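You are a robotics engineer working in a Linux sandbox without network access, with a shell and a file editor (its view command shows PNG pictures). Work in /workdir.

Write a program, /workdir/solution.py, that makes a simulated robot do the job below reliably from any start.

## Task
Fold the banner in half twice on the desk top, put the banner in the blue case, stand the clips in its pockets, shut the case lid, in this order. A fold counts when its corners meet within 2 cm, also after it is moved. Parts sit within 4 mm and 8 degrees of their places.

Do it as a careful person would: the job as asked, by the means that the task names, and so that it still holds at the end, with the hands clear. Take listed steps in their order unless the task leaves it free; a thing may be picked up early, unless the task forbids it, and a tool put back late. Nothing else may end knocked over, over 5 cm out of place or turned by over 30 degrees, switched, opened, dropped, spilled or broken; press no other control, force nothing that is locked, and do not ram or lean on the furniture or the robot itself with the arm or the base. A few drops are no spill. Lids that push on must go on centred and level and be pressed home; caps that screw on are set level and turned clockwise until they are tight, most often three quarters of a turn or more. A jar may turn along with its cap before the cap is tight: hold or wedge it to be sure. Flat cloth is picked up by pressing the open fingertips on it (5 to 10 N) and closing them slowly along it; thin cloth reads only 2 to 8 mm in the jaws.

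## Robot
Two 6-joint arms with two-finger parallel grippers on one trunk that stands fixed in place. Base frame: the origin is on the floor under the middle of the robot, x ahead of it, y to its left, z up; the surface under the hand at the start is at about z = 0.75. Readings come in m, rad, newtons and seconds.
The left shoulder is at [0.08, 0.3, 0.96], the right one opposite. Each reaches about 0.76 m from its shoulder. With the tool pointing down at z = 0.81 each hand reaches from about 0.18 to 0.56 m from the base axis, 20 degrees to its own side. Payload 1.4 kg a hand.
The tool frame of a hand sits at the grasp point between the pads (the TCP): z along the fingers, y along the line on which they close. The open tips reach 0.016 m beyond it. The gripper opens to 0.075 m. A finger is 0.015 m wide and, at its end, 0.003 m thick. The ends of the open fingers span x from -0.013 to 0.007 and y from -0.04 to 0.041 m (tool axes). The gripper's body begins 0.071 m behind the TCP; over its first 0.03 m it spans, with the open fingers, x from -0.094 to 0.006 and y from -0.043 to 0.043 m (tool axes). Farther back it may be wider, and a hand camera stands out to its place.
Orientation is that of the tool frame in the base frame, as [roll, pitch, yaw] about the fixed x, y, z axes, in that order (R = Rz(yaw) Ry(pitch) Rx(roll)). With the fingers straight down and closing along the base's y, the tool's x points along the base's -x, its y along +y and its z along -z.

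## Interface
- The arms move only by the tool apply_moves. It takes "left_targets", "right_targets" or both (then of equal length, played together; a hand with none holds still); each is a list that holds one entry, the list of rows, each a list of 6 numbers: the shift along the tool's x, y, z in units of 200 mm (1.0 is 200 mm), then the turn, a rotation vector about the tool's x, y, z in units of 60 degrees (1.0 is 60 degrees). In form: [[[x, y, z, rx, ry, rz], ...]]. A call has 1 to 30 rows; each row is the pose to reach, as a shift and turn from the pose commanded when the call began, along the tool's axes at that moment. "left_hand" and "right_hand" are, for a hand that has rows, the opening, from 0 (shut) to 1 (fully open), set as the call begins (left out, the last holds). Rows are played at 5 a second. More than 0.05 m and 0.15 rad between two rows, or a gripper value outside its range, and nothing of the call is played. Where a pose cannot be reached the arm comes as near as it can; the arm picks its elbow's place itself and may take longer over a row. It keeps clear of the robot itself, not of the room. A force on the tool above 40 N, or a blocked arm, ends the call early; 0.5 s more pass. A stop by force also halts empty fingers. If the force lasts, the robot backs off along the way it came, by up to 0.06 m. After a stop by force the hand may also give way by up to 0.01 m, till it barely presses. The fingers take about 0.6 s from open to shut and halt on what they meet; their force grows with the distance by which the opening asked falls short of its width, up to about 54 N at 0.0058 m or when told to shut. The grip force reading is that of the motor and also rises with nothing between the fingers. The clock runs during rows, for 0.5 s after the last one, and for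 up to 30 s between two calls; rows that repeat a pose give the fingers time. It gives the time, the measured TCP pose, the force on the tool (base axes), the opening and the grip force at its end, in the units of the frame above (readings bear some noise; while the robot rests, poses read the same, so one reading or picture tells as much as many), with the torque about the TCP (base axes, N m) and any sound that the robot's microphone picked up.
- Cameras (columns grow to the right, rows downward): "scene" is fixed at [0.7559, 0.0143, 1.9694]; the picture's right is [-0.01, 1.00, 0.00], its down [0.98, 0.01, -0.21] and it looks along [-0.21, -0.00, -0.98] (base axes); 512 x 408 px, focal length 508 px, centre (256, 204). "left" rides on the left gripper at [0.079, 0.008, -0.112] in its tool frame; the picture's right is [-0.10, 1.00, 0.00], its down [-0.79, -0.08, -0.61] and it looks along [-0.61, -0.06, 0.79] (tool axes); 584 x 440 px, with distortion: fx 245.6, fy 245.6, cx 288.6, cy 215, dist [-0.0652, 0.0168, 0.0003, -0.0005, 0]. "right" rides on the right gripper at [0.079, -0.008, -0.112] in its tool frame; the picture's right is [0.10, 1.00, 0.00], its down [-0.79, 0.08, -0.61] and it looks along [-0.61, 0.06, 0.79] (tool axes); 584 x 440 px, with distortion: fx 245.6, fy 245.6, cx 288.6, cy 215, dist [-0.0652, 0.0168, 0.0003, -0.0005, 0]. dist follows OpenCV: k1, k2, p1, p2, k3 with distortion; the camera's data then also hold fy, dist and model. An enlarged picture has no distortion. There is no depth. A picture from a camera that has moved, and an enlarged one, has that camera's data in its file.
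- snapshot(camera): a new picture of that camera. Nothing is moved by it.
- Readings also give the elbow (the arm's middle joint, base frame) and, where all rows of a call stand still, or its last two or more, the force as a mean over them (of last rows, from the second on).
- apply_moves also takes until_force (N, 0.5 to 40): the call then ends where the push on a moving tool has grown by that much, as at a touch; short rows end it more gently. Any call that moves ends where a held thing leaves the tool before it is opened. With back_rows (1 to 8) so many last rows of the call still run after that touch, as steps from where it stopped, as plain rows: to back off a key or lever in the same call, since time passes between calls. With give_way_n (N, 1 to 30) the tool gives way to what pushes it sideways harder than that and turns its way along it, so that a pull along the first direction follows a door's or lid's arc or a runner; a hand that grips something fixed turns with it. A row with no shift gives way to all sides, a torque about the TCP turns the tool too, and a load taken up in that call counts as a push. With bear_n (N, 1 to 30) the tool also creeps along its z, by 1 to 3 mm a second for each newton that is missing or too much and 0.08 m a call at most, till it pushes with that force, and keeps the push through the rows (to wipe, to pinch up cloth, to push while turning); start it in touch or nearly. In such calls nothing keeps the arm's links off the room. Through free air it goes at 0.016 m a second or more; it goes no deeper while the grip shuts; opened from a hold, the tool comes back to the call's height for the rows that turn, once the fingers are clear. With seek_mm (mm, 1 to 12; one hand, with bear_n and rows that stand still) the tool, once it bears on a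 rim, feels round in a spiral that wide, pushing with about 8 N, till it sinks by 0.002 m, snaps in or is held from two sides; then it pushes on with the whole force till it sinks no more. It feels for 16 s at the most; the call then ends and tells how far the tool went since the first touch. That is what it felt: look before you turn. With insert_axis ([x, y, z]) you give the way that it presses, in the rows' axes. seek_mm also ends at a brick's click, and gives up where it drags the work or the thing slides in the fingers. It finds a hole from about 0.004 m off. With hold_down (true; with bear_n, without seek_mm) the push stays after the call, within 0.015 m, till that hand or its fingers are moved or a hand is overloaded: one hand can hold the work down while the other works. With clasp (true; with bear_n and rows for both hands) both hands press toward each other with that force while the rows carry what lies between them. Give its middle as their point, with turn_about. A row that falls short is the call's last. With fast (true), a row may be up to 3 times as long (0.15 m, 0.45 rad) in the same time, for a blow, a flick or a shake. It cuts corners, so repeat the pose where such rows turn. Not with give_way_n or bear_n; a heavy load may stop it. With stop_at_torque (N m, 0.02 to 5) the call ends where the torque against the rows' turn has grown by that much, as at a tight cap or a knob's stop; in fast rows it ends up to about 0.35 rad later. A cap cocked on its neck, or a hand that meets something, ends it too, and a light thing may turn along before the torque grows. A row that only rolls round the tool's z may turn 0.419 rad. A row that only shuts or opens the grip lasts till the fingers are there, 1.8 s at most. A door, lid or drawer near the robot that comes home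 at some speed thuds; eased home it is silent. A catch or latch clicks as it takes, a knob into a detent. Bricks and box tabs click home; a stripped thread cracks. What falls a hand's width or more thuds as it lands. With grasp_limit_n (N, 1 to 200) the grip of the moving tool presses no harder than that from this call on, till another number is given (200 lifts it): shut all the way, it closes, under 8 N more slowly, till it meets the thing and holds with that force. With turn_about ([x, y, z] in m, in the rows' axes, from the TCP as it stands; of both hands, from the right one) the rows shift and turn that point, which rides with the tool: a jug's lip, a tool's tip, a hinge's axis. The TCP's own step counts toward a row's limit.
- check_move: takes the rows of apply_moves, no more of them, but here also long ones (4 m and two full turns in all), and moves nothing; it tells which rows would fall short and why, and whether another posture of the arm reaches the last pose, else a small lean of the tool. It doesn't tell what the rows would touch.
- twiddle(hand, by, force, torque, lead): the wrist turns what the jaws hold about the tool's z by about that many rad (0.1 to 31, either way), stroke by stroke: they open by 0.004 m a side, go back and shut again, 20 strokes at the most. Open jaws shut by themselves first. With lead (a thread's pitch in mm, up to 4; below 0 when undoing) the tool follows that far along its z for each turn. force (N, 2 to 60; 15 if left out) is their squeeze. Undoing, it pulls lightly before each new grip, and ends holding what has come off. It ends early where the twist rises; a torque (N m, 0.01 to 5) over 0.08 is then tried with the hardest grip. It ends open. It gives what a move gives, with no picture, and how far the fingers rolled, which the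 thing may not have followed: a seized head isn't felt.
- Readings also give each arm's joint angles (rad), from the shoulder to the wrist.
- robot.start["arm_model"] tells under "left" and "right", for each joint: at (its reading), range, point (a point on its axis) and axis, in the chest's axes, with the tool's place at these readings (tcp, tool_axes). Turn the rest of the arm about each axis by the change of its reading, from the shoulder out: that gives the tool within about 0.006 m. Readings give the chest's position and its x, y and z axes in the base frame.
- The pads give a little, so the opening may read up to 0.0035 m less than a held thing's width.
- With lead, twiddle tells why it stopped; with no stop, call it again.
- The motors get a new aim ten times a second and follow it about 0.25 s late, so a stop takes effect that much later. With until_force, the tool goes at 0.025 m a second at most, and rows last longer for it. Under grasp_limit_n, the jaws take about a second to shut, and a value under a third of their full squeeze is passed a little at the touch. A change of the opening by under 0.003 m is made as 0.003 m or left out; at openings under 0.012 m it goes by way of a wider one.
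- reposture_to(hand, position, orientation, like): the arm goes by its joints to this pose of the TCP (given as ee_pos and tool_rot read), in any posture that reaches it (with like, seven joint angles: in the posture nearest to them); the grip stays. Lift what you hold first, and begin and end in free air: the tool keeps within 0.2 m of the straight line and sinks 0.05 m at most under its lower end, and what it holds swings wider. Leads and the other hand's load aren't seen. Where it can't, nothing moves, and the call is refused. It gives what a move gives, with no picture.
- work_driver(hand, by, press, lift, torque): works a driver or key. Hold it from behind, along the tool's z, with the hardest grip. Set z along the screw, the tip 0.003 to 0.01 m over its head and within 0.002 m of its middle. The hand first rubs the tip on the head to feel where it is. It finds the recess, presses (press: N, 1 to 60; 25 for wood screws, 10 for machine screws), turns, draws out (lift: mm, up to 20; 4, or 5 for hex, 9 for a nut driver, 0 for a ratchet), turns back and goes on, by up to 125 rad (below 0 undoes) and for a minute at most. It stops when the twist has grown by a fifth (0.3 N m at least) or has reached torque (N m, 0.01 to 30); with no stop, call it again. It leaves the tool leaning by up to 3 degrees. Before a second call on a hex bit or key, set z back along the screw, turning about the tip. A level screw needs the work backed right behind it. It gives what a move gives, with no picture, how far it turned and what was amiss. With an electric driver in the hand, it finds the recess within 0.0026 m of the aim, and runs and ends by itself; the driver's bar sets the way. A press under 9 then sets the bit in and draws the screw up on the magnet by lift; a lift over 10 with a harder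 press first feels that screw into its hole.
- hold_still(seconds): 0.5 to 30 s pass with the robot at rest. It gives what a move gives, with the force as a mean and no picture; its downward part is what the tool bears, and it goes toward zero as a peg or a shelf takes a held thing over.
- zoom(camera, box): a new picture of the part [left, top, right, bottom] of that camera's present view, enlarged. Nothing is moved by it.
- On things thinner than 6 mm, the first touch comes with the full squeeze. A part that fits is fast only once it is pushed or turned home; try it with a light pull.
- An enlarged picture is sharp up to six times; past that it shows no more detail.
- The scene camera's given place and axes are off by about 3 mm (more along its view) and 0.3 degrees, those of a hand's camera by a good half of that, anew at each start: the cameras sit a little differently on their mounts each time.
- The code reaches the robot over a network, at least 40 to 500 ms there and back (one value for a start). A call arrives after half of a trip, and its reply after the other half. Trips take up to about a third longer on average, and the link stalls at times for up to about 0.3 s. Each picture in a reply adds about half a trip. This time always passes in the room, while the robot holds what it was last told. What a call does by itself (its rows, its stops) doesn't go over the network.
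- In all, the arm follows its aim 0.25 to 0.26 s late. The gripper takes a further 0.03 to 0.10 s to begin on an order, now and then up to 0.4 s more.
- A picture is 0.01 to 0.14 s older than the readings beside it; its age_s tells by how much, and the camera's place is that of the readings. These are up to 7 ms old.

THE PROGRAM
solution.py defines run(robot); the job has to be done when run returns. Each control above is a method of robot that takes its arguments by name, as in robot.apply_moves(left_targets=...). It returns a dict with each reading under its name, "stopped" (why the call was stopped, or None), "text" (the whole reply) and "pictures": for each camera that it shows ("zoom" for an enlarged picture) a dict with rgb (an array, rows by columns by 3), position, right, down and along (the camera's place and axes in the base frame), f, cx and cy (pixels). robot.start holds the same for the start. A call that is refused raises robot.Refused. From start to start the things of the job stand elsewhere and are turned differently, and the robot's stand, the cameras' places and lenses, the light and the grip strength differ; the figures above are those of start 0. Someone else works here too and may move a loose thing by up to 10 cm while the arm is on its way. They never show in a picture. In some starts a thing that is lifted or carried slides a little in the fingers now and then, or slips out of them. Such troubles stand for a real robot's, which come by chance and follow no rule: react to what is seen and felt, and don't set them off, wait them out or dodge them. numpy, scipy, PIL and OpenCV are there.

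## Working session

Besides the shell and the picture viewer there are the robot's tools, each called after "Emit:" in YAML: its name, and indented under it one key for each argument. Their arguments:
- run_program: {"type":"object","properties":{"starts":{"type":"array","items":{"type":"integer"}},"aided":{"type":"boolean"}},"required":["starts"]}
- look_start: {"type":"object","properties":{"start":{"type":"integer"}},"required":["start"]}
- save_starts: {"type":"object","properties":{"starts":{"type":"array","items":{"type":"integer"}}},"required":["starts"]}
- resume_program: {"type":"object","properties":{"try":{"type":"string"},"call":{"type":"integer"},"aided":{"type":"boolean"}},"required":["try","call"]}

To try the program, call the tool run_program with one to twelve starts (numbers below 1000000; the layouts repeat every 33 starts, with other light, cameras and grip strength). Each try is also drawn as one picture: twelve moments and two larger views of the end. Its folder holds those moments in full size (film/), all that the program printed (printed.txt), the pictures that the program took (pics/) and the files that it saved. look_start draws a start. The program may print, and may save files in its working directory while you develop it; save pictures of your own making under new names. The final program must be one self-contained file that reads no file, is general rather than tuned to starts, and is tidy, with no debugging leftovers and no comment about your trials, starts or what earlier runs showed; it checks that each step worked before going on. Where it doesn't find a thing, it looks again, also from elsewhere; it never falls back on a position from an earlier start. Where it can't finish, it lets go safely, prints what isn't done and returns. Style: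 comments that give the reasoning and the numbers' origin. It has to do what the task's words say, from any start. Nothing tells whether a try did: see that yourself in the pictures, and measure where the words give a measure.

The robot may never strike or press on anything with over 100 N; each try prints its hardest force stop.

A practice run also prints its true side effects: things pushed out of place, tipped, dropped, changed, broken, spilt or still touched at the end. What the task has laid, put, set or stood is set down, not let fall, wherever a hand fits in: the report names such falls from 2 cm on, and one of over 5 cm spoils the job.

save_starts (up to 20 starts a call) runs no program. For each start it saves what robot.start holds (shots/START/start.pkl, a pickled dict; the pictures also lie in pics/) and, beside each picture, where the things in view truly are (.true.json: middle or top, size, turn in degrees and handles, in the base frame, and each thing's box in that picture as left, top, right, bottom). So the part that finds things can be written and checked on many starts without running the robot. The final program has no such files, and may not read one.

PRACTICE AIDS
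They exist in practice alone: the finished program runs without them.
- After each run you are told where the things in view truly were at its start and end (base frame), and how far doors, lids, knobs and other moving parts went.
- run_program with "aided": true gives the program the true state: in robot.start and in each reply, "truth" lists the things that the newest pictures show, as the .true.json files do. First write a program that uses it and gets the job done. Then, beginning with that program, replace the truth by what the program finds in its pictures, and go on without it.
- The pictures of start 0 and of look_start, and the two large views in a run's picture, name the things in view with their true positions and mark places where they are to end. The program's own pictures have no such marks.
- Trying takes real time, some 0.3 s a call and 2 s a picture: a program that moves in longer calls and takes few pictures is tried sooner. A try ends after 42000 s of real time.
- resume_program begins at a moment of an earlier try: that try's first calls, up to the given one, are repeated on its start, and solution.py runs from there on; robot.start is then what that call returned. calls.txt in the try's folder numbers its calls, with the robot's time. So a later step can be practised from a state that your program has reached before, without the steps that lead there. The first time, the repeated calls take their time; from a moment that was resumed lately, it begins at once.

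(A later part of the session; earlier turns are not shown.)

View /workdir/v/a.png

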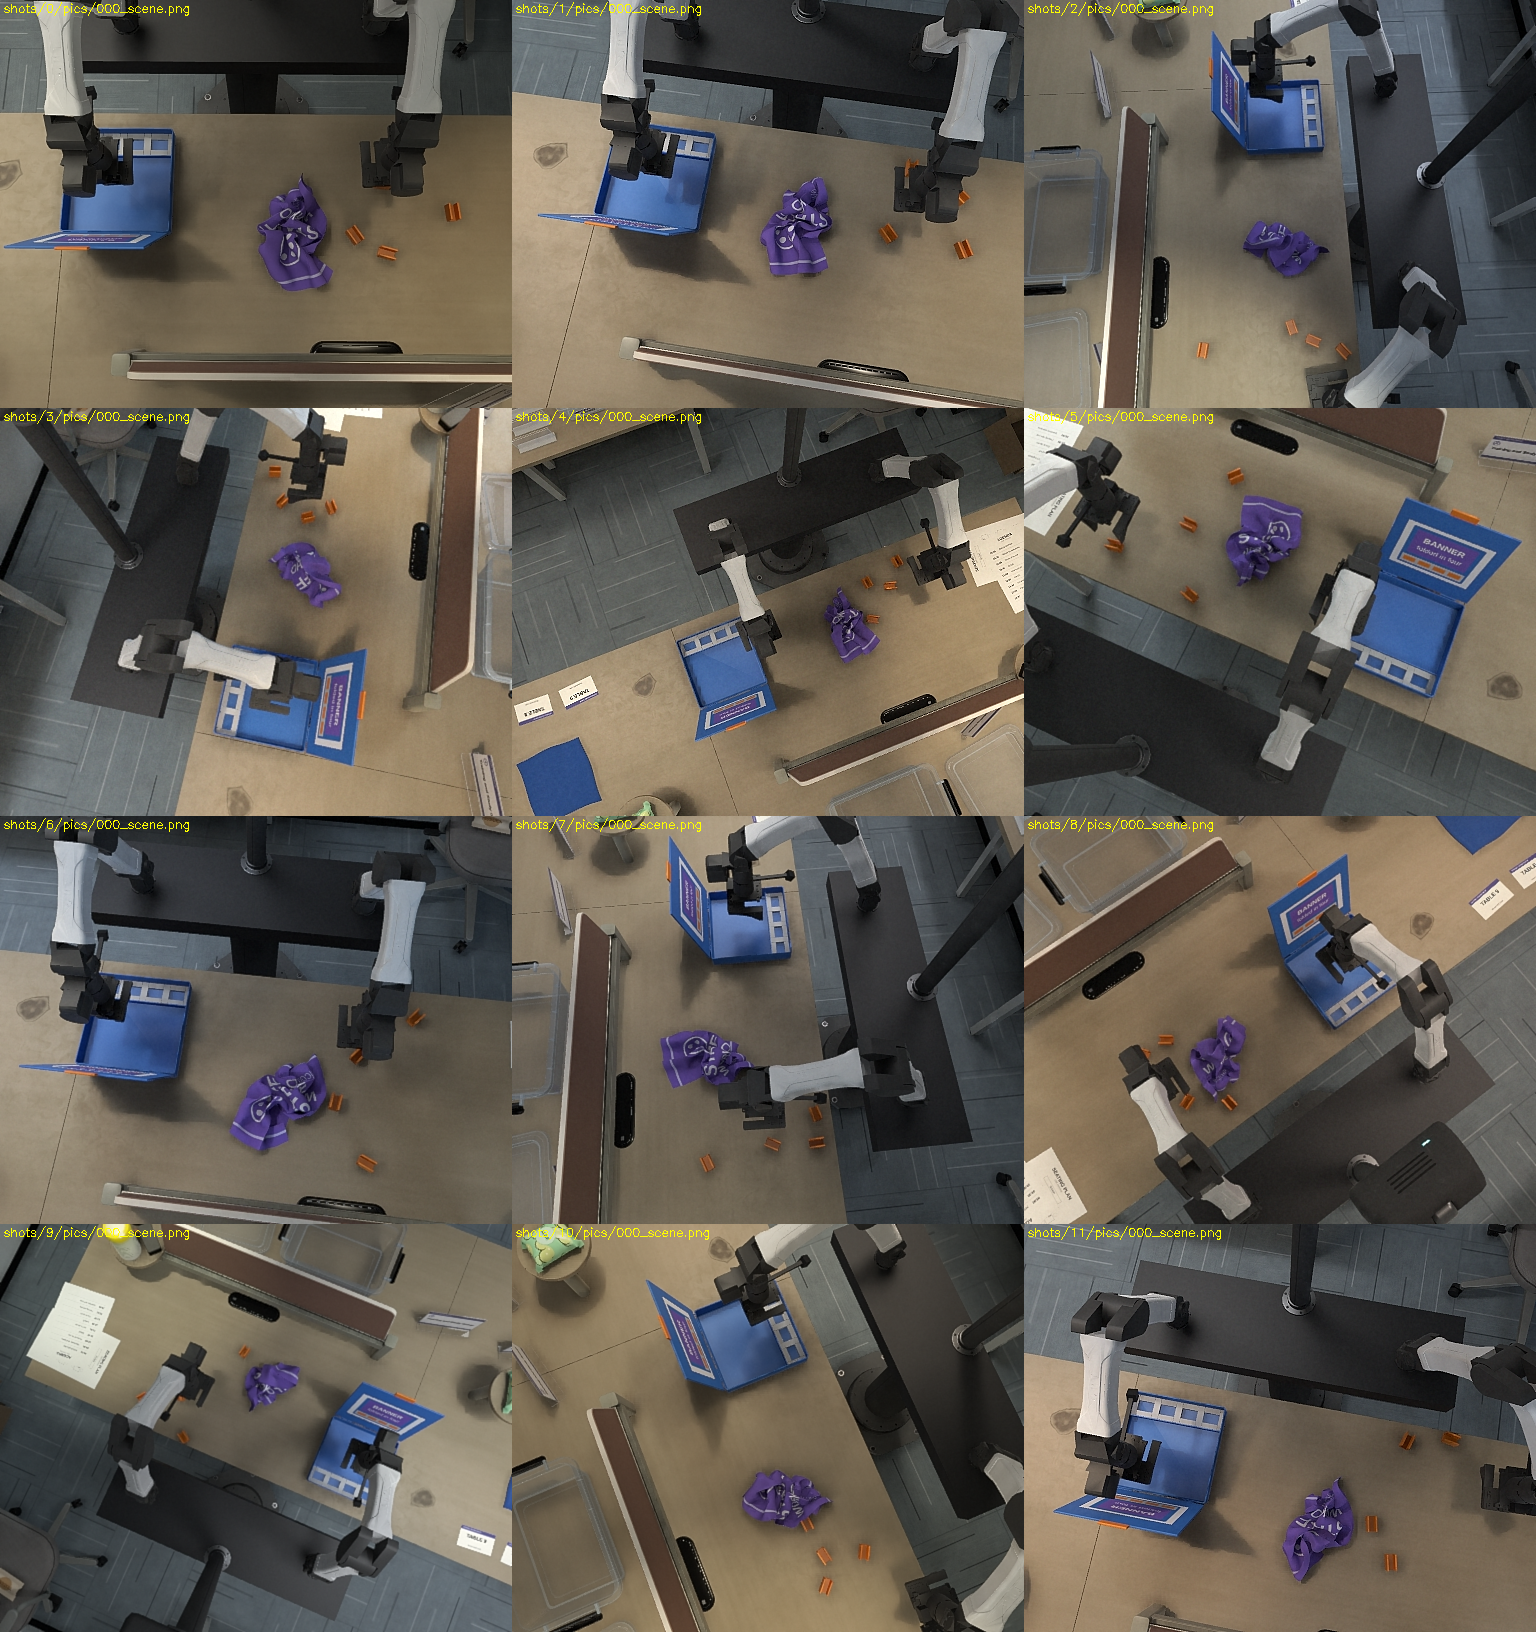

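```bash
cd /workdir; python3 - <<'E'
import json,pickle
for s in range(33):
    d=json.load(open(f'shots/{s}/pics/000_scene.true.json'))
    p=pickle.load(open(f'shots/{s}/start.pkl','rb'))
    c=p['pictures']['scene']
    print('---',s,c['position'],c['along'],c['f'],c['rgb'].shape,p['left_ee_pos'],p['right_ee_pos'],p['chest position'])
    for t in d['things']:
        n=t['name']
        if n=='banner': print(' ban',t['centre'],t['own_corners'],t['top_z'],t['lies_open'])
        elif n=='orange banner clip': print(' clip',t['centre'][:2],t['yaw'],end='')
        elif n=='case lid': print('\n lid',t['pivot'],t['axis'],t['now'],t['handles'])
        elif n in('desk top','banner case'): pass
        else: print(' ',n,t.get('top',t.get('centre')),t.get('size'),t.get('yaw'))
E
```

```text
--- 0 [0.7559 0.0143 1.9694] [-0.2145 -0.0011 -0.9767] 508.4 (408, 512, 3) [0.3974, 0.3009, 0.8828] [0.3968, -0.3039, 0.8831] [-0.0001, -0.0001, 0.9601]
 ban [0.558, 0.104, 0.769] [[0.41, 0.13, 0.774], [0.492, 0.093, 0.751], [0.665, 0.091, 0.751], [0.648, 0.201, 0.751]] 0.812 0.28
 clip [0.506, 0.49] -175.0 clip [0.563, 0.251] 34.0 clip [0.606, 0.327] -106.0 clip [0.433, 0.323] -97.0
 lid [0.566, -0.315, 0.796] [0.0, 1.0, 0.0] 105.0 [[0.636, -0.315, 1.056]]
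  blue case [0.435, -0.315, 0.772] [0.256, 0.256, 0.044] -90.0
--- 1 [0.8063 0.0304 1.9423] [-0.2819 -0.0441 -0.9584] 491.2 (408, 512, 3) [0.3972, 0.3012, 0.8828] [0.3977, -0.2978, 0.8826] [0.0001, 0.0, 0.96]
 ban [0.502, 0.054, 0.767] [[0.371, 0.095, 0.752], [0.44, 0.039, 0.752], [0.577, 0.075, 0.751], [0.599, 0.141, 0.752]] 0.815 0.26
 clip [0.315, 0.32] 0.0 clip [0.495, 0.275] 41.0 clip [0.507, 0.459] 25.0 clip [0.372, 0.443] -131.0
 lid [0.566, -0.315, 0.796] [0.0, 1.0, 0.0] 105.0 [[0.636, -0.315, 1.056]]
  blue case [0.435, -0.315, 0.772] [0.256, 0.256, 0.044] -90.0
--- 2 [0.4277 0.4111 1.9793] [-0.0118 -0.2943 -0.9556] 399.0 (408, 512, 3) [0.2808, 0.5742, 0.8906] [0.3971, -0.2995, 0.8826] [0.0, 0.0001, 0.9601]
 ban [0.403, 0.177, 0.772] [[0.264, 0.204, 0.766], [0.35, 0.17, 0.751], [0.477, 0.211, 0.751], [0.357, 0.166, 0.805]] 0.83 0.22
 clip [0.333, 0.458] 155.0 clip [0.248, 0.49] 132.0 clip [0.393, 0.419] -73.0 clip [0.65, 0.471] 80.0
 lid [0.516, -0.265, 0.796] [0.0, 1.0, 0.0] 105.0 [[0.586, -0.265, 1.056]]
  blue case [0.385, -0.265, 0.772] [0.256, 0.256, 0.044] -90.0
  sheet of paper [0.37, 0.872, 0.75] None None
  sheet of paper [0.455, 0.903, 0.751] None None
--- 3 [ 0.4172 -0.4119  1.9247] [-0.0564  0.2796 -0.9585] 391.4 (408, 512, 3) [0.393, 0.3008, 0.8861] [0.3969, -0.3018, 0.8837] [-0.0002, -0.0001, 0.9601]
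 ban [0.485, 0.092, 0.773] [[0.355, 0.111, 0.76], [0.431, 0.087, 0.751], [0.589, 0.081, 0.751], [0.458, 0.128, 0.796]] 0.834 0.23
 clip [0.365, 0.334] -121.0 clip [0.458, 0.289] -152.0 clip [0.317, 0.443] 8.0 clip [0.527, 0.344] 117.0
 lid [0.566, -0.315, 0.796] [0.0, 1.0, 0.0] 105.0 [[0.636, -0.315, 1.056]]
  blue case [0.435, -0.315, 0.772] [0.256, 0.256, 0.044] -90.0
--- 4 [ 0.5583 -0.3183  2.3461] [-0.1133  0.044  -0.9926] 434.0 (408, 512, 3) [0.3966, 0.3049, 0.8834] [0.3968, -0.3031, 0.883] [-0.0002, -0.0, 0.9601]
 ban [0.518, 0.002, 0.77] [[0.384, 0.037, 0.776], [0.457, -0.007, 0.75], [0.636, -0.019, 0.751], [0.621, 0.103, 0.752]] 0.816 0.25
 clip [0.538, 0.104] 60.0 clip [0.405, 0.137] 7.0 clip [0.371, 0.272] 7.0 clip [0.447, 0.213] -106.0
 lid [0.616, -0.465, 0.796] [0.0, 1.0, 0.0] 105.0 [[0.686, -0.465, 1.056]]
  blue case [0.485, -0.465, 0.772] [0.256, 0.256, 0.044] -90.0
  sheet of paper [0.47, 0.672, 0.75] None None
  sheet of paper [0.555, 0.703, 0.751] None None
--- 5 [ 0.1157 -0.2899  1.9414] [ 0.2448  0.1077 -0.9636] 466.1 (408, 512, 3) [0.3979, 0.2989, 0.8825] [0.3967, -0.2999, 0.8832] [-0.0001, -0.0, 0.96]
 ban [0.571, -0.041, 0.766] [[0.43, -0.028, 0.779], [0.504, -0.056, 0.752], [0.67, -0.058, 0.751], [0.693, 0.071, 0.751]] 0.811 0.32
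 clip [0.542, 0.171] -94.0 clip [0.361, 0.077] 74.0 clip [0.729, 0.115] -40.0 clip [0.405, 0.329] 99.0
 lid [0.616, -0.465, 0.796] [0.0, 1.0, 0.0] 105.0 [[0.686, -0.465, 1.056]]
  blue case [0.485, -0.465, 0.772] [0.256, 0.256, 0.044] -90.0
  sheet of paper [0.47, 0.672, 0.75] None None
--- 6 [0.8097 0.0923 1.9407] [-0.3387 -0.0399 -0.9401] 467.6 (408, 512, 3) [0.3974, 0.3007, 0.8832] [0.3967, -0.3045, 0.8824] [0.0001, -0.0, 0.96]
 ban [0.586, 0.134, 0.766] [[0.461, 0.215, 0.751], [0.523, 0.143, 0.752], [0.676, 0.11, 0.751], [0.687, 0.161, 0.754]] 0.811 0.29
 clip [0.454, 0.322] 140.0 clip [0.333, 0.47] 138.0 clip [0.721, 0.351] -114.0 clip [0.581, 0.269] 169.0
 lid [0.566, -0.265, 0.796] [0.0, 1.0, 0.0] 105.0 [[0.636, -0.265, 1.056]]
  blue case [0.435, -0.265, 0.772] [0.256, 0.256, 0.044] -90.0
--- 7 [0.4436 0.4425 1.9199] [-0.0315 -0.3374 -0.9408] 403.3 (408, 512, 3) [0.3973, 0.3003, 0.883] [0.3964, -0.3037, 0.8828] [-0.0001, -0.0002, 0.9601]
 ban [0.59, 0.12, 0.768] [[0.455, 0.172, 0.764], [0.521, 0.113, 0.752], [0.703, 0.124, 0.751], [0.7, 0.203, 0.751]] 0.808 0.29
 clip [0.304, 0.394] 3.0 clip [0.606, 0.417] -67.0 clip [0.298, 0.315] -77.0 clip [0.426, 0.386] 152.0
 lid [0.566, -0.315, 0.796] [0.0, 1.0, 0.0] 105.0 [[0.636, -0.315, 1.056]]
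  blue case [0.435, -0.315, 0.772] [0.256, 0.256, 0.044] -90.0
--- 8 [0.1664 0.1115 2.3331] [ 0.1634 -0.1196 -0.9793] 539.9 (408, 512, 3) [0.3977, 0.3012, 0.8836] [0.3971, -0.3013, 0.8839] [0.0001, -0.0001, 0.9601]
 ban [0.443, 0.125, 0.774] [[0.339, 0.218, 0.768], [0.391, 0.145, 0.75], [0.534, 0.04, 0.751], [0.414, 0.158, 0.793]] 0.842 0.21
 clip [0.317, 0.184] 7.0 clip [0.586, 0.309] -144.0 clip [0.576, 0.23] 54.0 clip [0.39, 0.281] -67.0
 lid [0.566, -0.315, 0.796] [0.0, 1.0, 0.0] 105.0 [[0.636, -0.315, 1.056]]
  blue case [0.435, -0.315, 0.772] [0.256, 0.256, 0.044] -90.0
--- 9 [0.313  0.0104 2.0148] [ 0.0798  0.0347 -0.9962] 340.8 (408, 512, 3) [0.3975, 0.2993, 0.8834] [0.3964, -0.3043, 0.8829] [-0.0, -0.0001, 0.9599]
 ban [0.587, 0.07, 0.774] [[0.455, 0.103, 0.768], [0.529, 0.078, 0.752], [0.637, 0.088, 0.81], [0.567, 0.111, 0.809]] 0.817 0.21
 clip [0.661, 0.209] 169.0 clip [0.349, 0.489] -37.0 clip [0.275, 0.29] -124.0 clip [0.415, 0.363] 25.0
 lid [0.566, -0.315, 0.796] [0.0, 1.0, 0.0] 105.0 [[0.636, -0.315, 1.056]]
  blue case [0.435, -0.315, 0.772] [0.256, 0.256, 0.044] -90.0
--- 10 [0.6021 0.1556 2.0084] [-0.0486 -0.1175 -0.9919] 438.7 (408, 512, 3) [0.3036, 0.5596, 0.885] [0.3971, -0.2981, 0.8825] [0.0001, 0.0, 0.9602]
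 ban [0.577, 0.201, 0.773] [[0.451, 0.269, 0.766], [0.519, 0.205, 0.751], [0.685, 0.155, 0.763], [0.591, 0.252, 0.796]] 0.836 0.22
 clip [0.564, 0.467] -133.0 clip [0.546, 0.291] -87.0 clip [0.536, 0.391] 101.0 clip [0.431, 0.424] -120.0
 lid [0.616, -0.265, 0.796] [0.0, 1.0, 0.0] 105.0 [[0.686, -0.265, 1.056]]
  blue case [0.485, -0.265, 0.772] [0.256, 0.256, 0.044] -90.0
  sheet of paper [0.47, 0.872, 0.75] None None
  sheet of paper [0.555, 0.903, 0.751] None None
--- 11 [0.513  0.0569 2.008 ] [-0.1795 -0.0335 -0.9832] 474.3 (408, 512, 3) [0.3028, 0.5623, 0.8861] [0.3974, -0.3047, 0.883] [0.0001, -0.0, 0.96]
 ban [0.515, 0.154, 0.77] [[0.374, 0.198, 0.764], [0.46, 0.148, 0.75], [0.581, 0.185, 0.751], [0.543, 0.134, 0.765]] 0.814 0.23
 clip [0.251, 0.35] 163.0 clip [0.482, 0.289] -169.0 clip [0.567, 0.352] -169.0 clip [0.224, 0.464] 79.0
 lid [0.516, -0.265, 0.796] [0.0, 1.0, 0.0] 105.0 [[0.586, -0.265, 1.056]]
  blue case [0.385, -0.265, 0.772] [0.256, 0.256, 0.044] -90.0
  sheet of paper [0.37, 0.872, 0.75] None None
  sheet of paper [0.455, 0.903, 0.751] None None
--- 12 [0.4695 0.0815 2.0058] [-0.02   -0.0708 -0.9973] 395.2 (408, 512, 3) [0.3968, 0.3026, 0.8828] [0.3967, -0.304, 0.8824] [-0.0001, -0.0002, 0.96]
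 ban [0.479, 0.157, 0.77] [[0.416, 0.285, 0.763], [0.43, 0.184, 0.752], [0.534, 0.08, 0.751], [0.601, 0.16, 0.773]] 0.809 0.26
 clip [0.68, 0.359] -88.0 clip [0.418, 0.354] -57.0 clip [0.539, 0.441] 163.0 clip [0.262, 0.31] -105.0
 lid [0.516, -0.265, 0.796] [0.0, 1.0, 0.0] 105.0 [[0.586, -0.265, 1.056]]
  blue case [0.385, -0.265, 0.772] [0.256, 0.256, 0.044] -90.0
  right cable flap [0.792, 0.301, 0.752] None None
--- 13 [ 0.2867 -0.0688  1.9448] [ 0.1506  0.1465 -0.9777] 307.6 (408, 512, 3) [0.1993, 0.6263, 0.8876] [0.3968, -0.3, 0.8833] [0.0001, 0.0, 0.96]
 ban [0.577, 0.269, 0.772] [[0.463, 0.358, 0.768], [0.511, 0.295, 0.751], [0.641, 0.271, 0.751], [0.55, 0.27, 0.801]] 0.83 0.23
 clip [0.415, 0.672] 101.0 clip [0.465, 0.528] 62.0 clip [0.305, 0.642] 136.0 clip [0.424, 0.595] -1.0
 lid [0.566, -0.115, 0.796] [0.0, 1.0, 0.0] 105.0 [[0.636, -0.115, 1.056]]
  blue case [0.435, -0.115, 0.772] [0.256, 0.256, 0.044] -90.0
  place card [0.35, -0.64, 0.751] [0.127, 0.076, 0.0] -85.0
--- 14 [0.2219 0.1601 2.0054] [ 0.1134 -0.1482 -0.9824] 378.2 (408, 512, 3) [0.3259, 0.5358, 0.8849] [0.3973, -0.297, 0.8829] [-0.0, -0.0, 0.96]
 ban [0.557, 0.117, 0.768] [[0.434, 0.213, 0.751], [0.495, 0.12, 0.752], [0.625, 0.118, 0.751], [0.6, 0.123, 0.793]] 0.807 0.25
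 clip [0.529, 0.367] -95.0 clip [0.502, 0.303] 79.0 clip [0.756, 0.298] 137.0 clip [0.323, 0.388] 60.0
 lid [0.566, -0.315, 0.796] [0.0, 1.0, 0.0] 105.0 [[0.636, -0.315, 1.056]]
  blue case [0.435, -0.315, 0.772] [0.256, 0.256, 0.044] -90.0
  sheet of paper [0.42, 0.822, 0.75] None None
  sheet of paper [0.505, 0.853, 0.751] None None
--- 15 [0.386  0.5355 1.9409] [-0.0122 -0.3087 -0.9511] 356.9 (408, 512, 3) [0.2353, 0.6071, 0.8774] [0.396, -0.3007, 0.8829] [-0.0, -0.0002, 0.96]
 ban [0.528, 0.272, 0.769] [[0.409, 0.361, 0.765], [0.458, 0.282, 0.752], [0.611, 0.252, 0.751], [0.631, 0.302, 0.751]] 0.811 0.26
 clip [0.519, 0.491] -46.0 clip [0.35, 0.499] 120.0 clip [0.652, 0.567] -68.0 clip [0.354, 0.616] 48.0
 lid [0.566, -0.165, 0.796] [0.0, 1.0, 0.0] 105.0 [[0.636, -0.165, 1.056]]
  blue case [0.435, -0.165, 0.772] [0.256, 0.256, 0.044] -90.0
  place card [0.35, -0.69, 0.751] [0.127, 0.076, 0.0] -85.0
  sheet of paper [0.42, 0.972, 0.75] None None
--- 16 [ 0.5007 -0.2871  2.0137] [-0.1315 -0.0135 -0.9912] 367.9 (408, 512, 3) [0.3964, 0.2966, 0.8827] [0.3984, -0.3002, 0.8827] [0.0, 0.0001, 0.96]
 ban [0.549, -0.15, 0.768] [[0.43, -0.039, 0.76], [0.481, -0.119, 0.752], [0.619, -0.169, 0.751], [0.628, -0.154, 0.779]] 0.808 0.3
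 clip [0.374, 0.218] 79.0 clip [0.294, 0.238] 21.0 clip [0.278, 0.095] -92.0 clip [0.437, 0.115] 17.0
 lid [0.566, -0.515, 0.796] [0.0, 1.0, 0.0] 105.0 [[0.636, -0.515, 1.056]]
  blue case [0.435, -0.515, 0.772] [0.256, 0.256, 0.044] -90.0
  sheet of paper [0.42, 0.622, 0.75] None None
  sheet of paper [0.505, 0.653, 0.751] None None
  wipes canister [0.795, 0.492, 0.963] [0.077, 0.077, 0.116] 57.0
--- 17 [ 0.3543 -0.257   2.0284] [ 0.1333  0.0131 -0.991 ] 353.0 (408, 512, 3) [0.3972, 0.2984, 0.8828] [0.3968, -0.3039, 0.8825] [-0.0001, -0.0001, 0.9601]
 ban [0.473, -0.062, 0.767] [[0.359, 0.042, 0.765], [0.396, -0.042, 0.752], [0.55, -0.094, 0.751], [0.605, 0.002, 0.751]] 0.807 0.32
 clip [0.312, 0.105] 25.0 clip [0.349, 0.289] 149.0 clip [0.544, 0.289] 135.0 clip [0.513, 0.181] 71.0
 lid [0.566, -0.515, 0.796] [0.0, 1.0, 0.0] 105.0 [[0.636, -0.515, 1.056]]
  blue case [0.435, -0.515, 0.772] [0.256, 0.256, 0.044] -90.0
  sheet of paper [0.42, 0.622, 0.75] None None
  sheet of paper [0.505, 0.653, 0.751] None None
  wipes canister [0.795, 0.492, 0.963] [0.077, 0.077, 0.116] 57.0
--- 18 [0.8143 0.2182 1.9207] [-0.3396 -0.24   -0.9094] 456.4 (408, 512, 3) [0.3975, 0.303, 0.8834] [0.3972, -0.2965, 0.8828] [0.0002, -0.0001, 0.96]
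 ban [0.55, 0.094, 0.767] [[0.434, 0.183, 0.754], [0.486, 0.104, 0.752], [0.644, 0.063, 0.751], [0.695, 0.11, 0.771]] 0.805 0.29
 clip [0.39, 0.322] 62.0 clip [0.482, 0.356] 158.0 clip [0.371, 0.213] -158.0 clip [0.337, 0.471] -174.0
 lid [0.566, -0.315, 0.796] [0.0, 1.0, 0.0] 105.0 [[0.636, -0.315, 1.056]]
  blue case [0.435, -0.315, 0.772] [0.256, 0.256, 0.044] -90.0
--- 19 [0.1837 0.3113 2.3068] [ 0.1084 -0.2157 -0.9704] 494.9 (408, 512, 3) [0.3974, 0.2998, 0.8826] [0.3947, -0.3045, 0.8832] [-0.0001, 0.0, 0.96]
 ban [0.52, 0.064, 0.771] [[0.412, 0.157, 0.77], [0.446, 0.093, 0.751], [0.608, 0.02, 0.751], [0.574, 0.14, 0.773]] 0.813 0.26
 clip [0.416, 0.341] -92.0 clip [0.636, 0.265] 28.0 clip [0.359, 0.422] -17.0 clip [0.545, 0.392] -166.0
 lid [0.566, -0.315, 0.796] [0.0, 1.0, 0.0] 105.0 [[0.636, -0.315, 1.056]]
  blue case [0.435, -0.315, 0.772] [0.256, 0.256, 0.044] -90.0
--- 20 [ 0.0974 -0.1366  1.9276] [ 0.2159  0.1555 -0.964 ] 384.8 (408, 512, 3) [0.2663, 0.5918, 0.883] [0.3965, -0.3046, 0.8827] [0.0002, 0.0002, 0.96]
 ban [0.461, 0.183, 0.771] [[0.351, 0.272, 0.754], [0.389, 0.2, 0.752], [0.55, 0.16, 0.751], [0.448, 0.22, 0.81]] 0.817 0.23
 clip [0.3, 0.326] 21.0 clip [0.523, 0.462] -13.0 clip [0.525, 0.529] 118.0 clip [0.346, 0.585] -177.0
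 lid [0.566, -0.215, 0.796] [0.0, 1.0, 0.0] 105.0 [[0.636, -0.215, 1.056]]
  blue case [0.435, -0.215, 0.772] [0.256, 0.256, 0.044] -90.0
  sheet of paper [0.42, 0.922, 0.75] None None
--- 21 [0.3646 0.3247 2.3241] [-0.0335 -0.2093 -0.9773] 526.9 (408, 512, 3) [0.3966, 0.2986, 0.8829] [0.3974, -0.3003, 0.883] [-0.0001, -0.0, 0.9601]
 ban [0.505, 0.085, 0.769] [[0.394, 0.184, 0.766], [0.432, 0.108, 0.751], [0.589, 0.04, 0.751], [0.606, 0.139, 0.751]] 0.811 0.27
 clip [0.519, 0.373] 15.0 clip [0.534, 0.248] -6.0 clip [0.377, 0.327] -141.0 clip [0.383, 0.412] -104.0
 lid [0.566, -0.315, 0.796] [0.0, 1.0, 0.0] 105.0 [[0.636, -0.315, 1.056]]
  blue case [0.435, -0.315, 0.772] [0.256, 0.256, 0.044] -90.0
--- 22 [0.7548 0.3054 1.9553] [-0.2565 -0.2504 -0.9335] 416.6 (408, 512, 3) [0.2856, 0.5738, 0.8861] [0.3974, -0.3038, 0.8829] [0.0, -0.0002, 0.96]
 ban [0.576, 0.241, 0.776] [[0.449, 0.252, 0.764], [0.527, 0.222, 0.751], [0.679, 0.235, 0.751], [0.529, 0.251, 0.796]] 0.834 0.2
 clip [0.548, 0.368] -28.0 clip [0.51, 0.431] 24.0 clip [0.391, 0.423] 112.0 clip [0.683, 0.386] 155.0
 lid [0.616, -0.215, 0.796] [0.0, 1.0, 0.0] 105.0 [[0.686, -0.215, 1.056]]
  blue case [0.485, -0.215, 0.772] [0.256, 0.256, 0.044] -90.0
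  sheet of paper [0.47, 0.922, 0.75] None None
--- 23 [0.4984 0.1308 2.0098] [-0.0888 -0.1379 -0.9865] 377.2 (408, 512, 3) [0.301, 0.563, 0.8843] [0.397, -0.2991, 0.8826] [-0.0001, -0.0001, 0.96]
 ban [0.472, 0.087, 0.769] [[0.359, 0.181, 0.765], [0.402, 0.106, 0.752], [0.542, 0.082, 0.751], [0.584, 0.118, 0.751]] 0.809 0.28
 clip [0.275, 0.351] -167.0 clip [0.568, 0.34] 177.0 clip [0.278, 0.481] 114.0 clip [0.707, 0.352] 41.0
 lid [0.516, -0.265, 0.796] [0.0, 1.0, 0.0] 105.0 [[0.586, -0.265, 1.056]]
  blue case [0.385, -0.265, 0.772] [0.256, 0.256, 0.044] -90.0
  sheet of paper [0.37, 0.872, 0.75] None None
  sheet of paper [0.455, 0.903, 0.751] None None
--- 24 [0.6298 0.3674 2.3221] [-0.1646 -0.2031 -0.9652] 489.6 (408, 512, 3) [0.3968, 0.3005, 0.8836] [0.3963, -0.3007, 0.8827] [0.0, 0.0002, 0.9602]
 ban [0.439, 0.193, 0.768] [[0.354, 0.311, 0.776], [0.39, 0.231, 0.752], [0.498, 0.137, 0.751], [0.498, 0.192, 0.751]] 0.814 0.26
 clip [0.589, 0.512] 33.0 clip [0.233, 0.399] -40.0 clip [0.422, 0.415] -89.0 clip [0.348, 0.501] 169.0
 lid [0.516, -0.165, 0.796] [0.0, 1.0, 0.0] 105.0 [[0.586, -0.165, 1.056]]
  blue case [0.385, -0.165, 0.772] [0.256, 0.256, 0.044] -90.0
  place card [0.3, -0.69, 0.751] [0.127, 0.076, 0.0] -85.0
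  right cable flap [0.792, 0.401, 0.752] None None
--- 25 [0.3283 0.0143 2.0169] [ 0.0145  0.0311 -0.9994] 480.1 (408, 512, 3) [0.2977, 0.5622, 0.8861] [0.3973, -0.3038, 0.8827] [-0.0001, 0.0001, 0.96]
 ban [0.464, 0.173, 0.767] [[0.341, 0.253, 0.765], [0.407, 0.184, 0.752], [0.567, 0.149, 0.751], [0.47, 0.186, 0.788]] 0.805 0.28
 clip [0.309, 0.467] 144.0 clip [0.372, 0.279] -51.0 clip [0.502, 0.327] -53.0 clip [0.52, 0.458] 37.0
 lid [0.516, -0.265, 0.796] [0.0, 1.0, 0.0] 105.0 [[0.586, -0.265, 1.056]]
  blue case [0.385, -0.265, 0.772] [0.256, 0.256, 0.044] -90.0
  sheet of paper [0.37, 0.872, 0.75] None None
  sheet of paper [0.455, 0.903, 0.751] None None
--- 26 [0.3147 0.2491 1.9912] [ 0.0072 -0.231  -0.9729] 265.8 (408, 512, 3) [0.2638, 0.5892, 0.885] [0.3968, -0.2979, 0.8829] [0.0001, 0.0001, 0.9599]
 ban [0.555, 0.253, 0.772] [[0.44, 0.336, 0.768], [0.499, 0.275, 0.751], [0.638, 0.195, 0.754], [0.591, 0.291, 0.783]] 0.83 0.21
 clip [0.275, 0.472] 53.0 clip [0.322, 0.56] 99.0 clip [0.498, 0.387] -23.0 clip [0.469, 0.463] 40.0
 lid [0.566, -0.215, 0.796] [0.0, 1.0, 0.0] 105.0 [[0.636, -0.215, 1.056]]
  blue case [0.435, -0.215, 0.772] [0.256, 0.256, 0.044] -90.0
  sheet of paper [0.42, 0.922, 0.75] None None
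--- 27 [0.4281 0.3751 1.9898] [-0.0755 -0.2153 -0.9736] 343.0 (408, 512, 3) [0.2623, 0.5881, 0.8845] [0.3976, -0.3003, 0.8829] [0.0001, 0.0, 0.96]
 ban [0.563, 0.274, 0.77] [[0.438, 0.376, 0.759], [0.487, 0.284, 0.751], [0.655, 0.285, 0.751], [0.553, 0.265, 0.789]] 0.832 0.27
 clip [0.49, 0.479] 125.0 clip [0.493, 0.385] 171.0 clip [0.493, 0.564] 92.0 clip [0.571, 0.589] -45.0
 lid [0.566, -0.215, 0.796] [0.0, 1.0, 0.0] 105.0 [[0.636, -0.215, 1.056]]
  blue case [0.435, -0.215, 0.772] [0.256, 0.256, 0.044] -90.0
  sheet of paper [0.42, 0.922, 0.75] None None
--- 28 [0.714  0.0886 1.9693] [-0.3111 -0.0676 -0.948 ] 437.5 (408, 512, 3) [0.2949, 0.5678, 0.8843] [0.3976, -0.3007, 0.883] [0.0, 0.0, 0.9599]
 ban [0.469, 0.1, 0.773] [[0.355, 0.179, 0.762], [0.417, 0.109, 0.752], [0.559, 0.096, 0.751], [0.432, 0.12, 0.784]] 0.821 0.21
 clip [0.554, 0.244] 91.0 clip [0.5, 0.42] -89.0 clip [0.649, 0.501] -61.0 clip [0.295, 0.5] 74.0
 lid [0.516, -0.265, 0.796] [0.0, 1.0, 0.0] 105.0 [[0.586, -0.265, 1.056]]
  blue case [0.385, -0.265, 0.772] [0.256, 0.256, 0.044] -90.0
  sheet of paper [0.37, 0.872, 0.75] None None
  sheet of paper [0.455, 0.903, 0.751] None None
--- 29 [ 0.0942 -0.2566  1.9314] [ 0.2668  0.1082 -0.9577] 445.9 (408, 512, 3) [0.3973, 0.2997, 0.8834] [0.3968, -0.2997, 0.8828] [-0.0, 0.0, 0.96]
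 ban [0.525, -0.059, 0.771] [[0.404, -0.034, 0.76], [0.478, -0.065, 0.751], [0.642, -0.1, 0.757], [0.488, -0.038, 0.8]] 0.809 0.21
 clip [0.323, 0.197] 8.0 clip [0.367, 0.267] 11.0 clip [0.584, 0.301] 56.0 clip [0.546, 0.113] -43.0
 lid [0.616, -0.465, 0.796] [0.0, 1.0, 0.0] 105.0 [[0.686, -0.465, 1.056]]
  blue case [0.485, -0.465, 0.772] [0.256, 0.256, 0.044] -90.0
  sheet of paper [0.47, 0.672, 0.75] None None
--- 30 [0.1863 0.1125 2.0017] [ 0.2236 -0.1072 -0.9688] 434.3 (408, 512, 3) [0.3243, 0.5369, 0.8866] [0.3972, -0.3046, 0.8833] [-0.0001, -0.0001, 0.9601]
 ban [0.505, 0.109, 0.769] [[0.4, 0.203, 0.773], [0.45, 0.14, 0.752], [0.576, 0.075, 0.751], [0.565, 0.1, 0.764]] 0.818 0.28
 clip [0.544, 0.331] -73.0 clip [0.561, 0.44] 48.0 clip [0.614, 0.36] 107.0 clip [0.297, 0.228] -171.0
 lid [0.566, -0.315, 0.796] [0.0, 1.0, 0.0] 105.0 [[0.636, -0.315, 1.056]]
  blue case [0.435, -0.315, 0.772] [0.256, 0.256, 0.044] -90.0
  sheet of paper [0.42, 0.822, 0.75] None None
  sheet of paper [0.505, 0.853, 0.751] None None
--- 31 [0.6843 0.1755 1.9958] [-0.2327 -0.2178 -0.9478] 427.2 (408, 512, 3) [0.3272, 0.5333, 0.8922] [0.3962, -0.2981, 0.8823] [-0.0, -0.0002, 0.9599]
 ban [0.541, 0.07, 0.767] [[0.424, 0.162, 0.751], [0.481, 0.089, 0.752], [0.61, 0.053, 0.751], [0.652, 0.081, 0.751]] 0.81 0.27
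 clip [0.313, 0.191] 89.0 clip [0.548, 0.32] 118.0 clip [0.545, 0.392] 108.0 clip [0.362, 0.403] -72.0
 lid [0.566, -0.315, 0.796] [0.0, 1.0, 0.0] 105.0 [[0.636, -0.315, 1.056]]
  blue case [0.435, -0.315, 0.772] [0.256, 0.256, 0.044] -90.0
  sheet of paper [0.42, 0.822, 0.75] None None
  sheet of paper [0.505, 0.853, 0.751] None None
--- 32 [0.1582 0.0176 1.9908] [ 0.1893 -0.0167 -0.9818] 494.6 (408, 512, 3) [0.3077, 0.5638, 0.8816] [0.3956, -0.3045, 0.8828] [-0.0, 0.0, 0.9602]
 ban [0.499, 0.155, 0.769] [[0.388, 0.235, 0.758], [0.433, 0.149, 0.752], [0.585, 0.148, 0.751], [0.558, 0.169, 0.785]] 0.814 0.3
 clip [0.442, 0.445] 98.0 clip [0.357, 0.247] 42.0 clip [0.435, 0.367] 106.0 clip [0.596, 0.416] -50.0
 lid [0.516, -0.265, 0.796] [0.0, 1.0, 0.0] 105.0 [[0.586, -0.265, 1.056]]
  blue case [0.385, -0.265, 0.772] [0.256, 0.256, 0.044] -90.0
  sheet of paper [0.37, 0.872, 0.75] None None
  sheet of paper [0.455, 0.903, 0.751] None None
```

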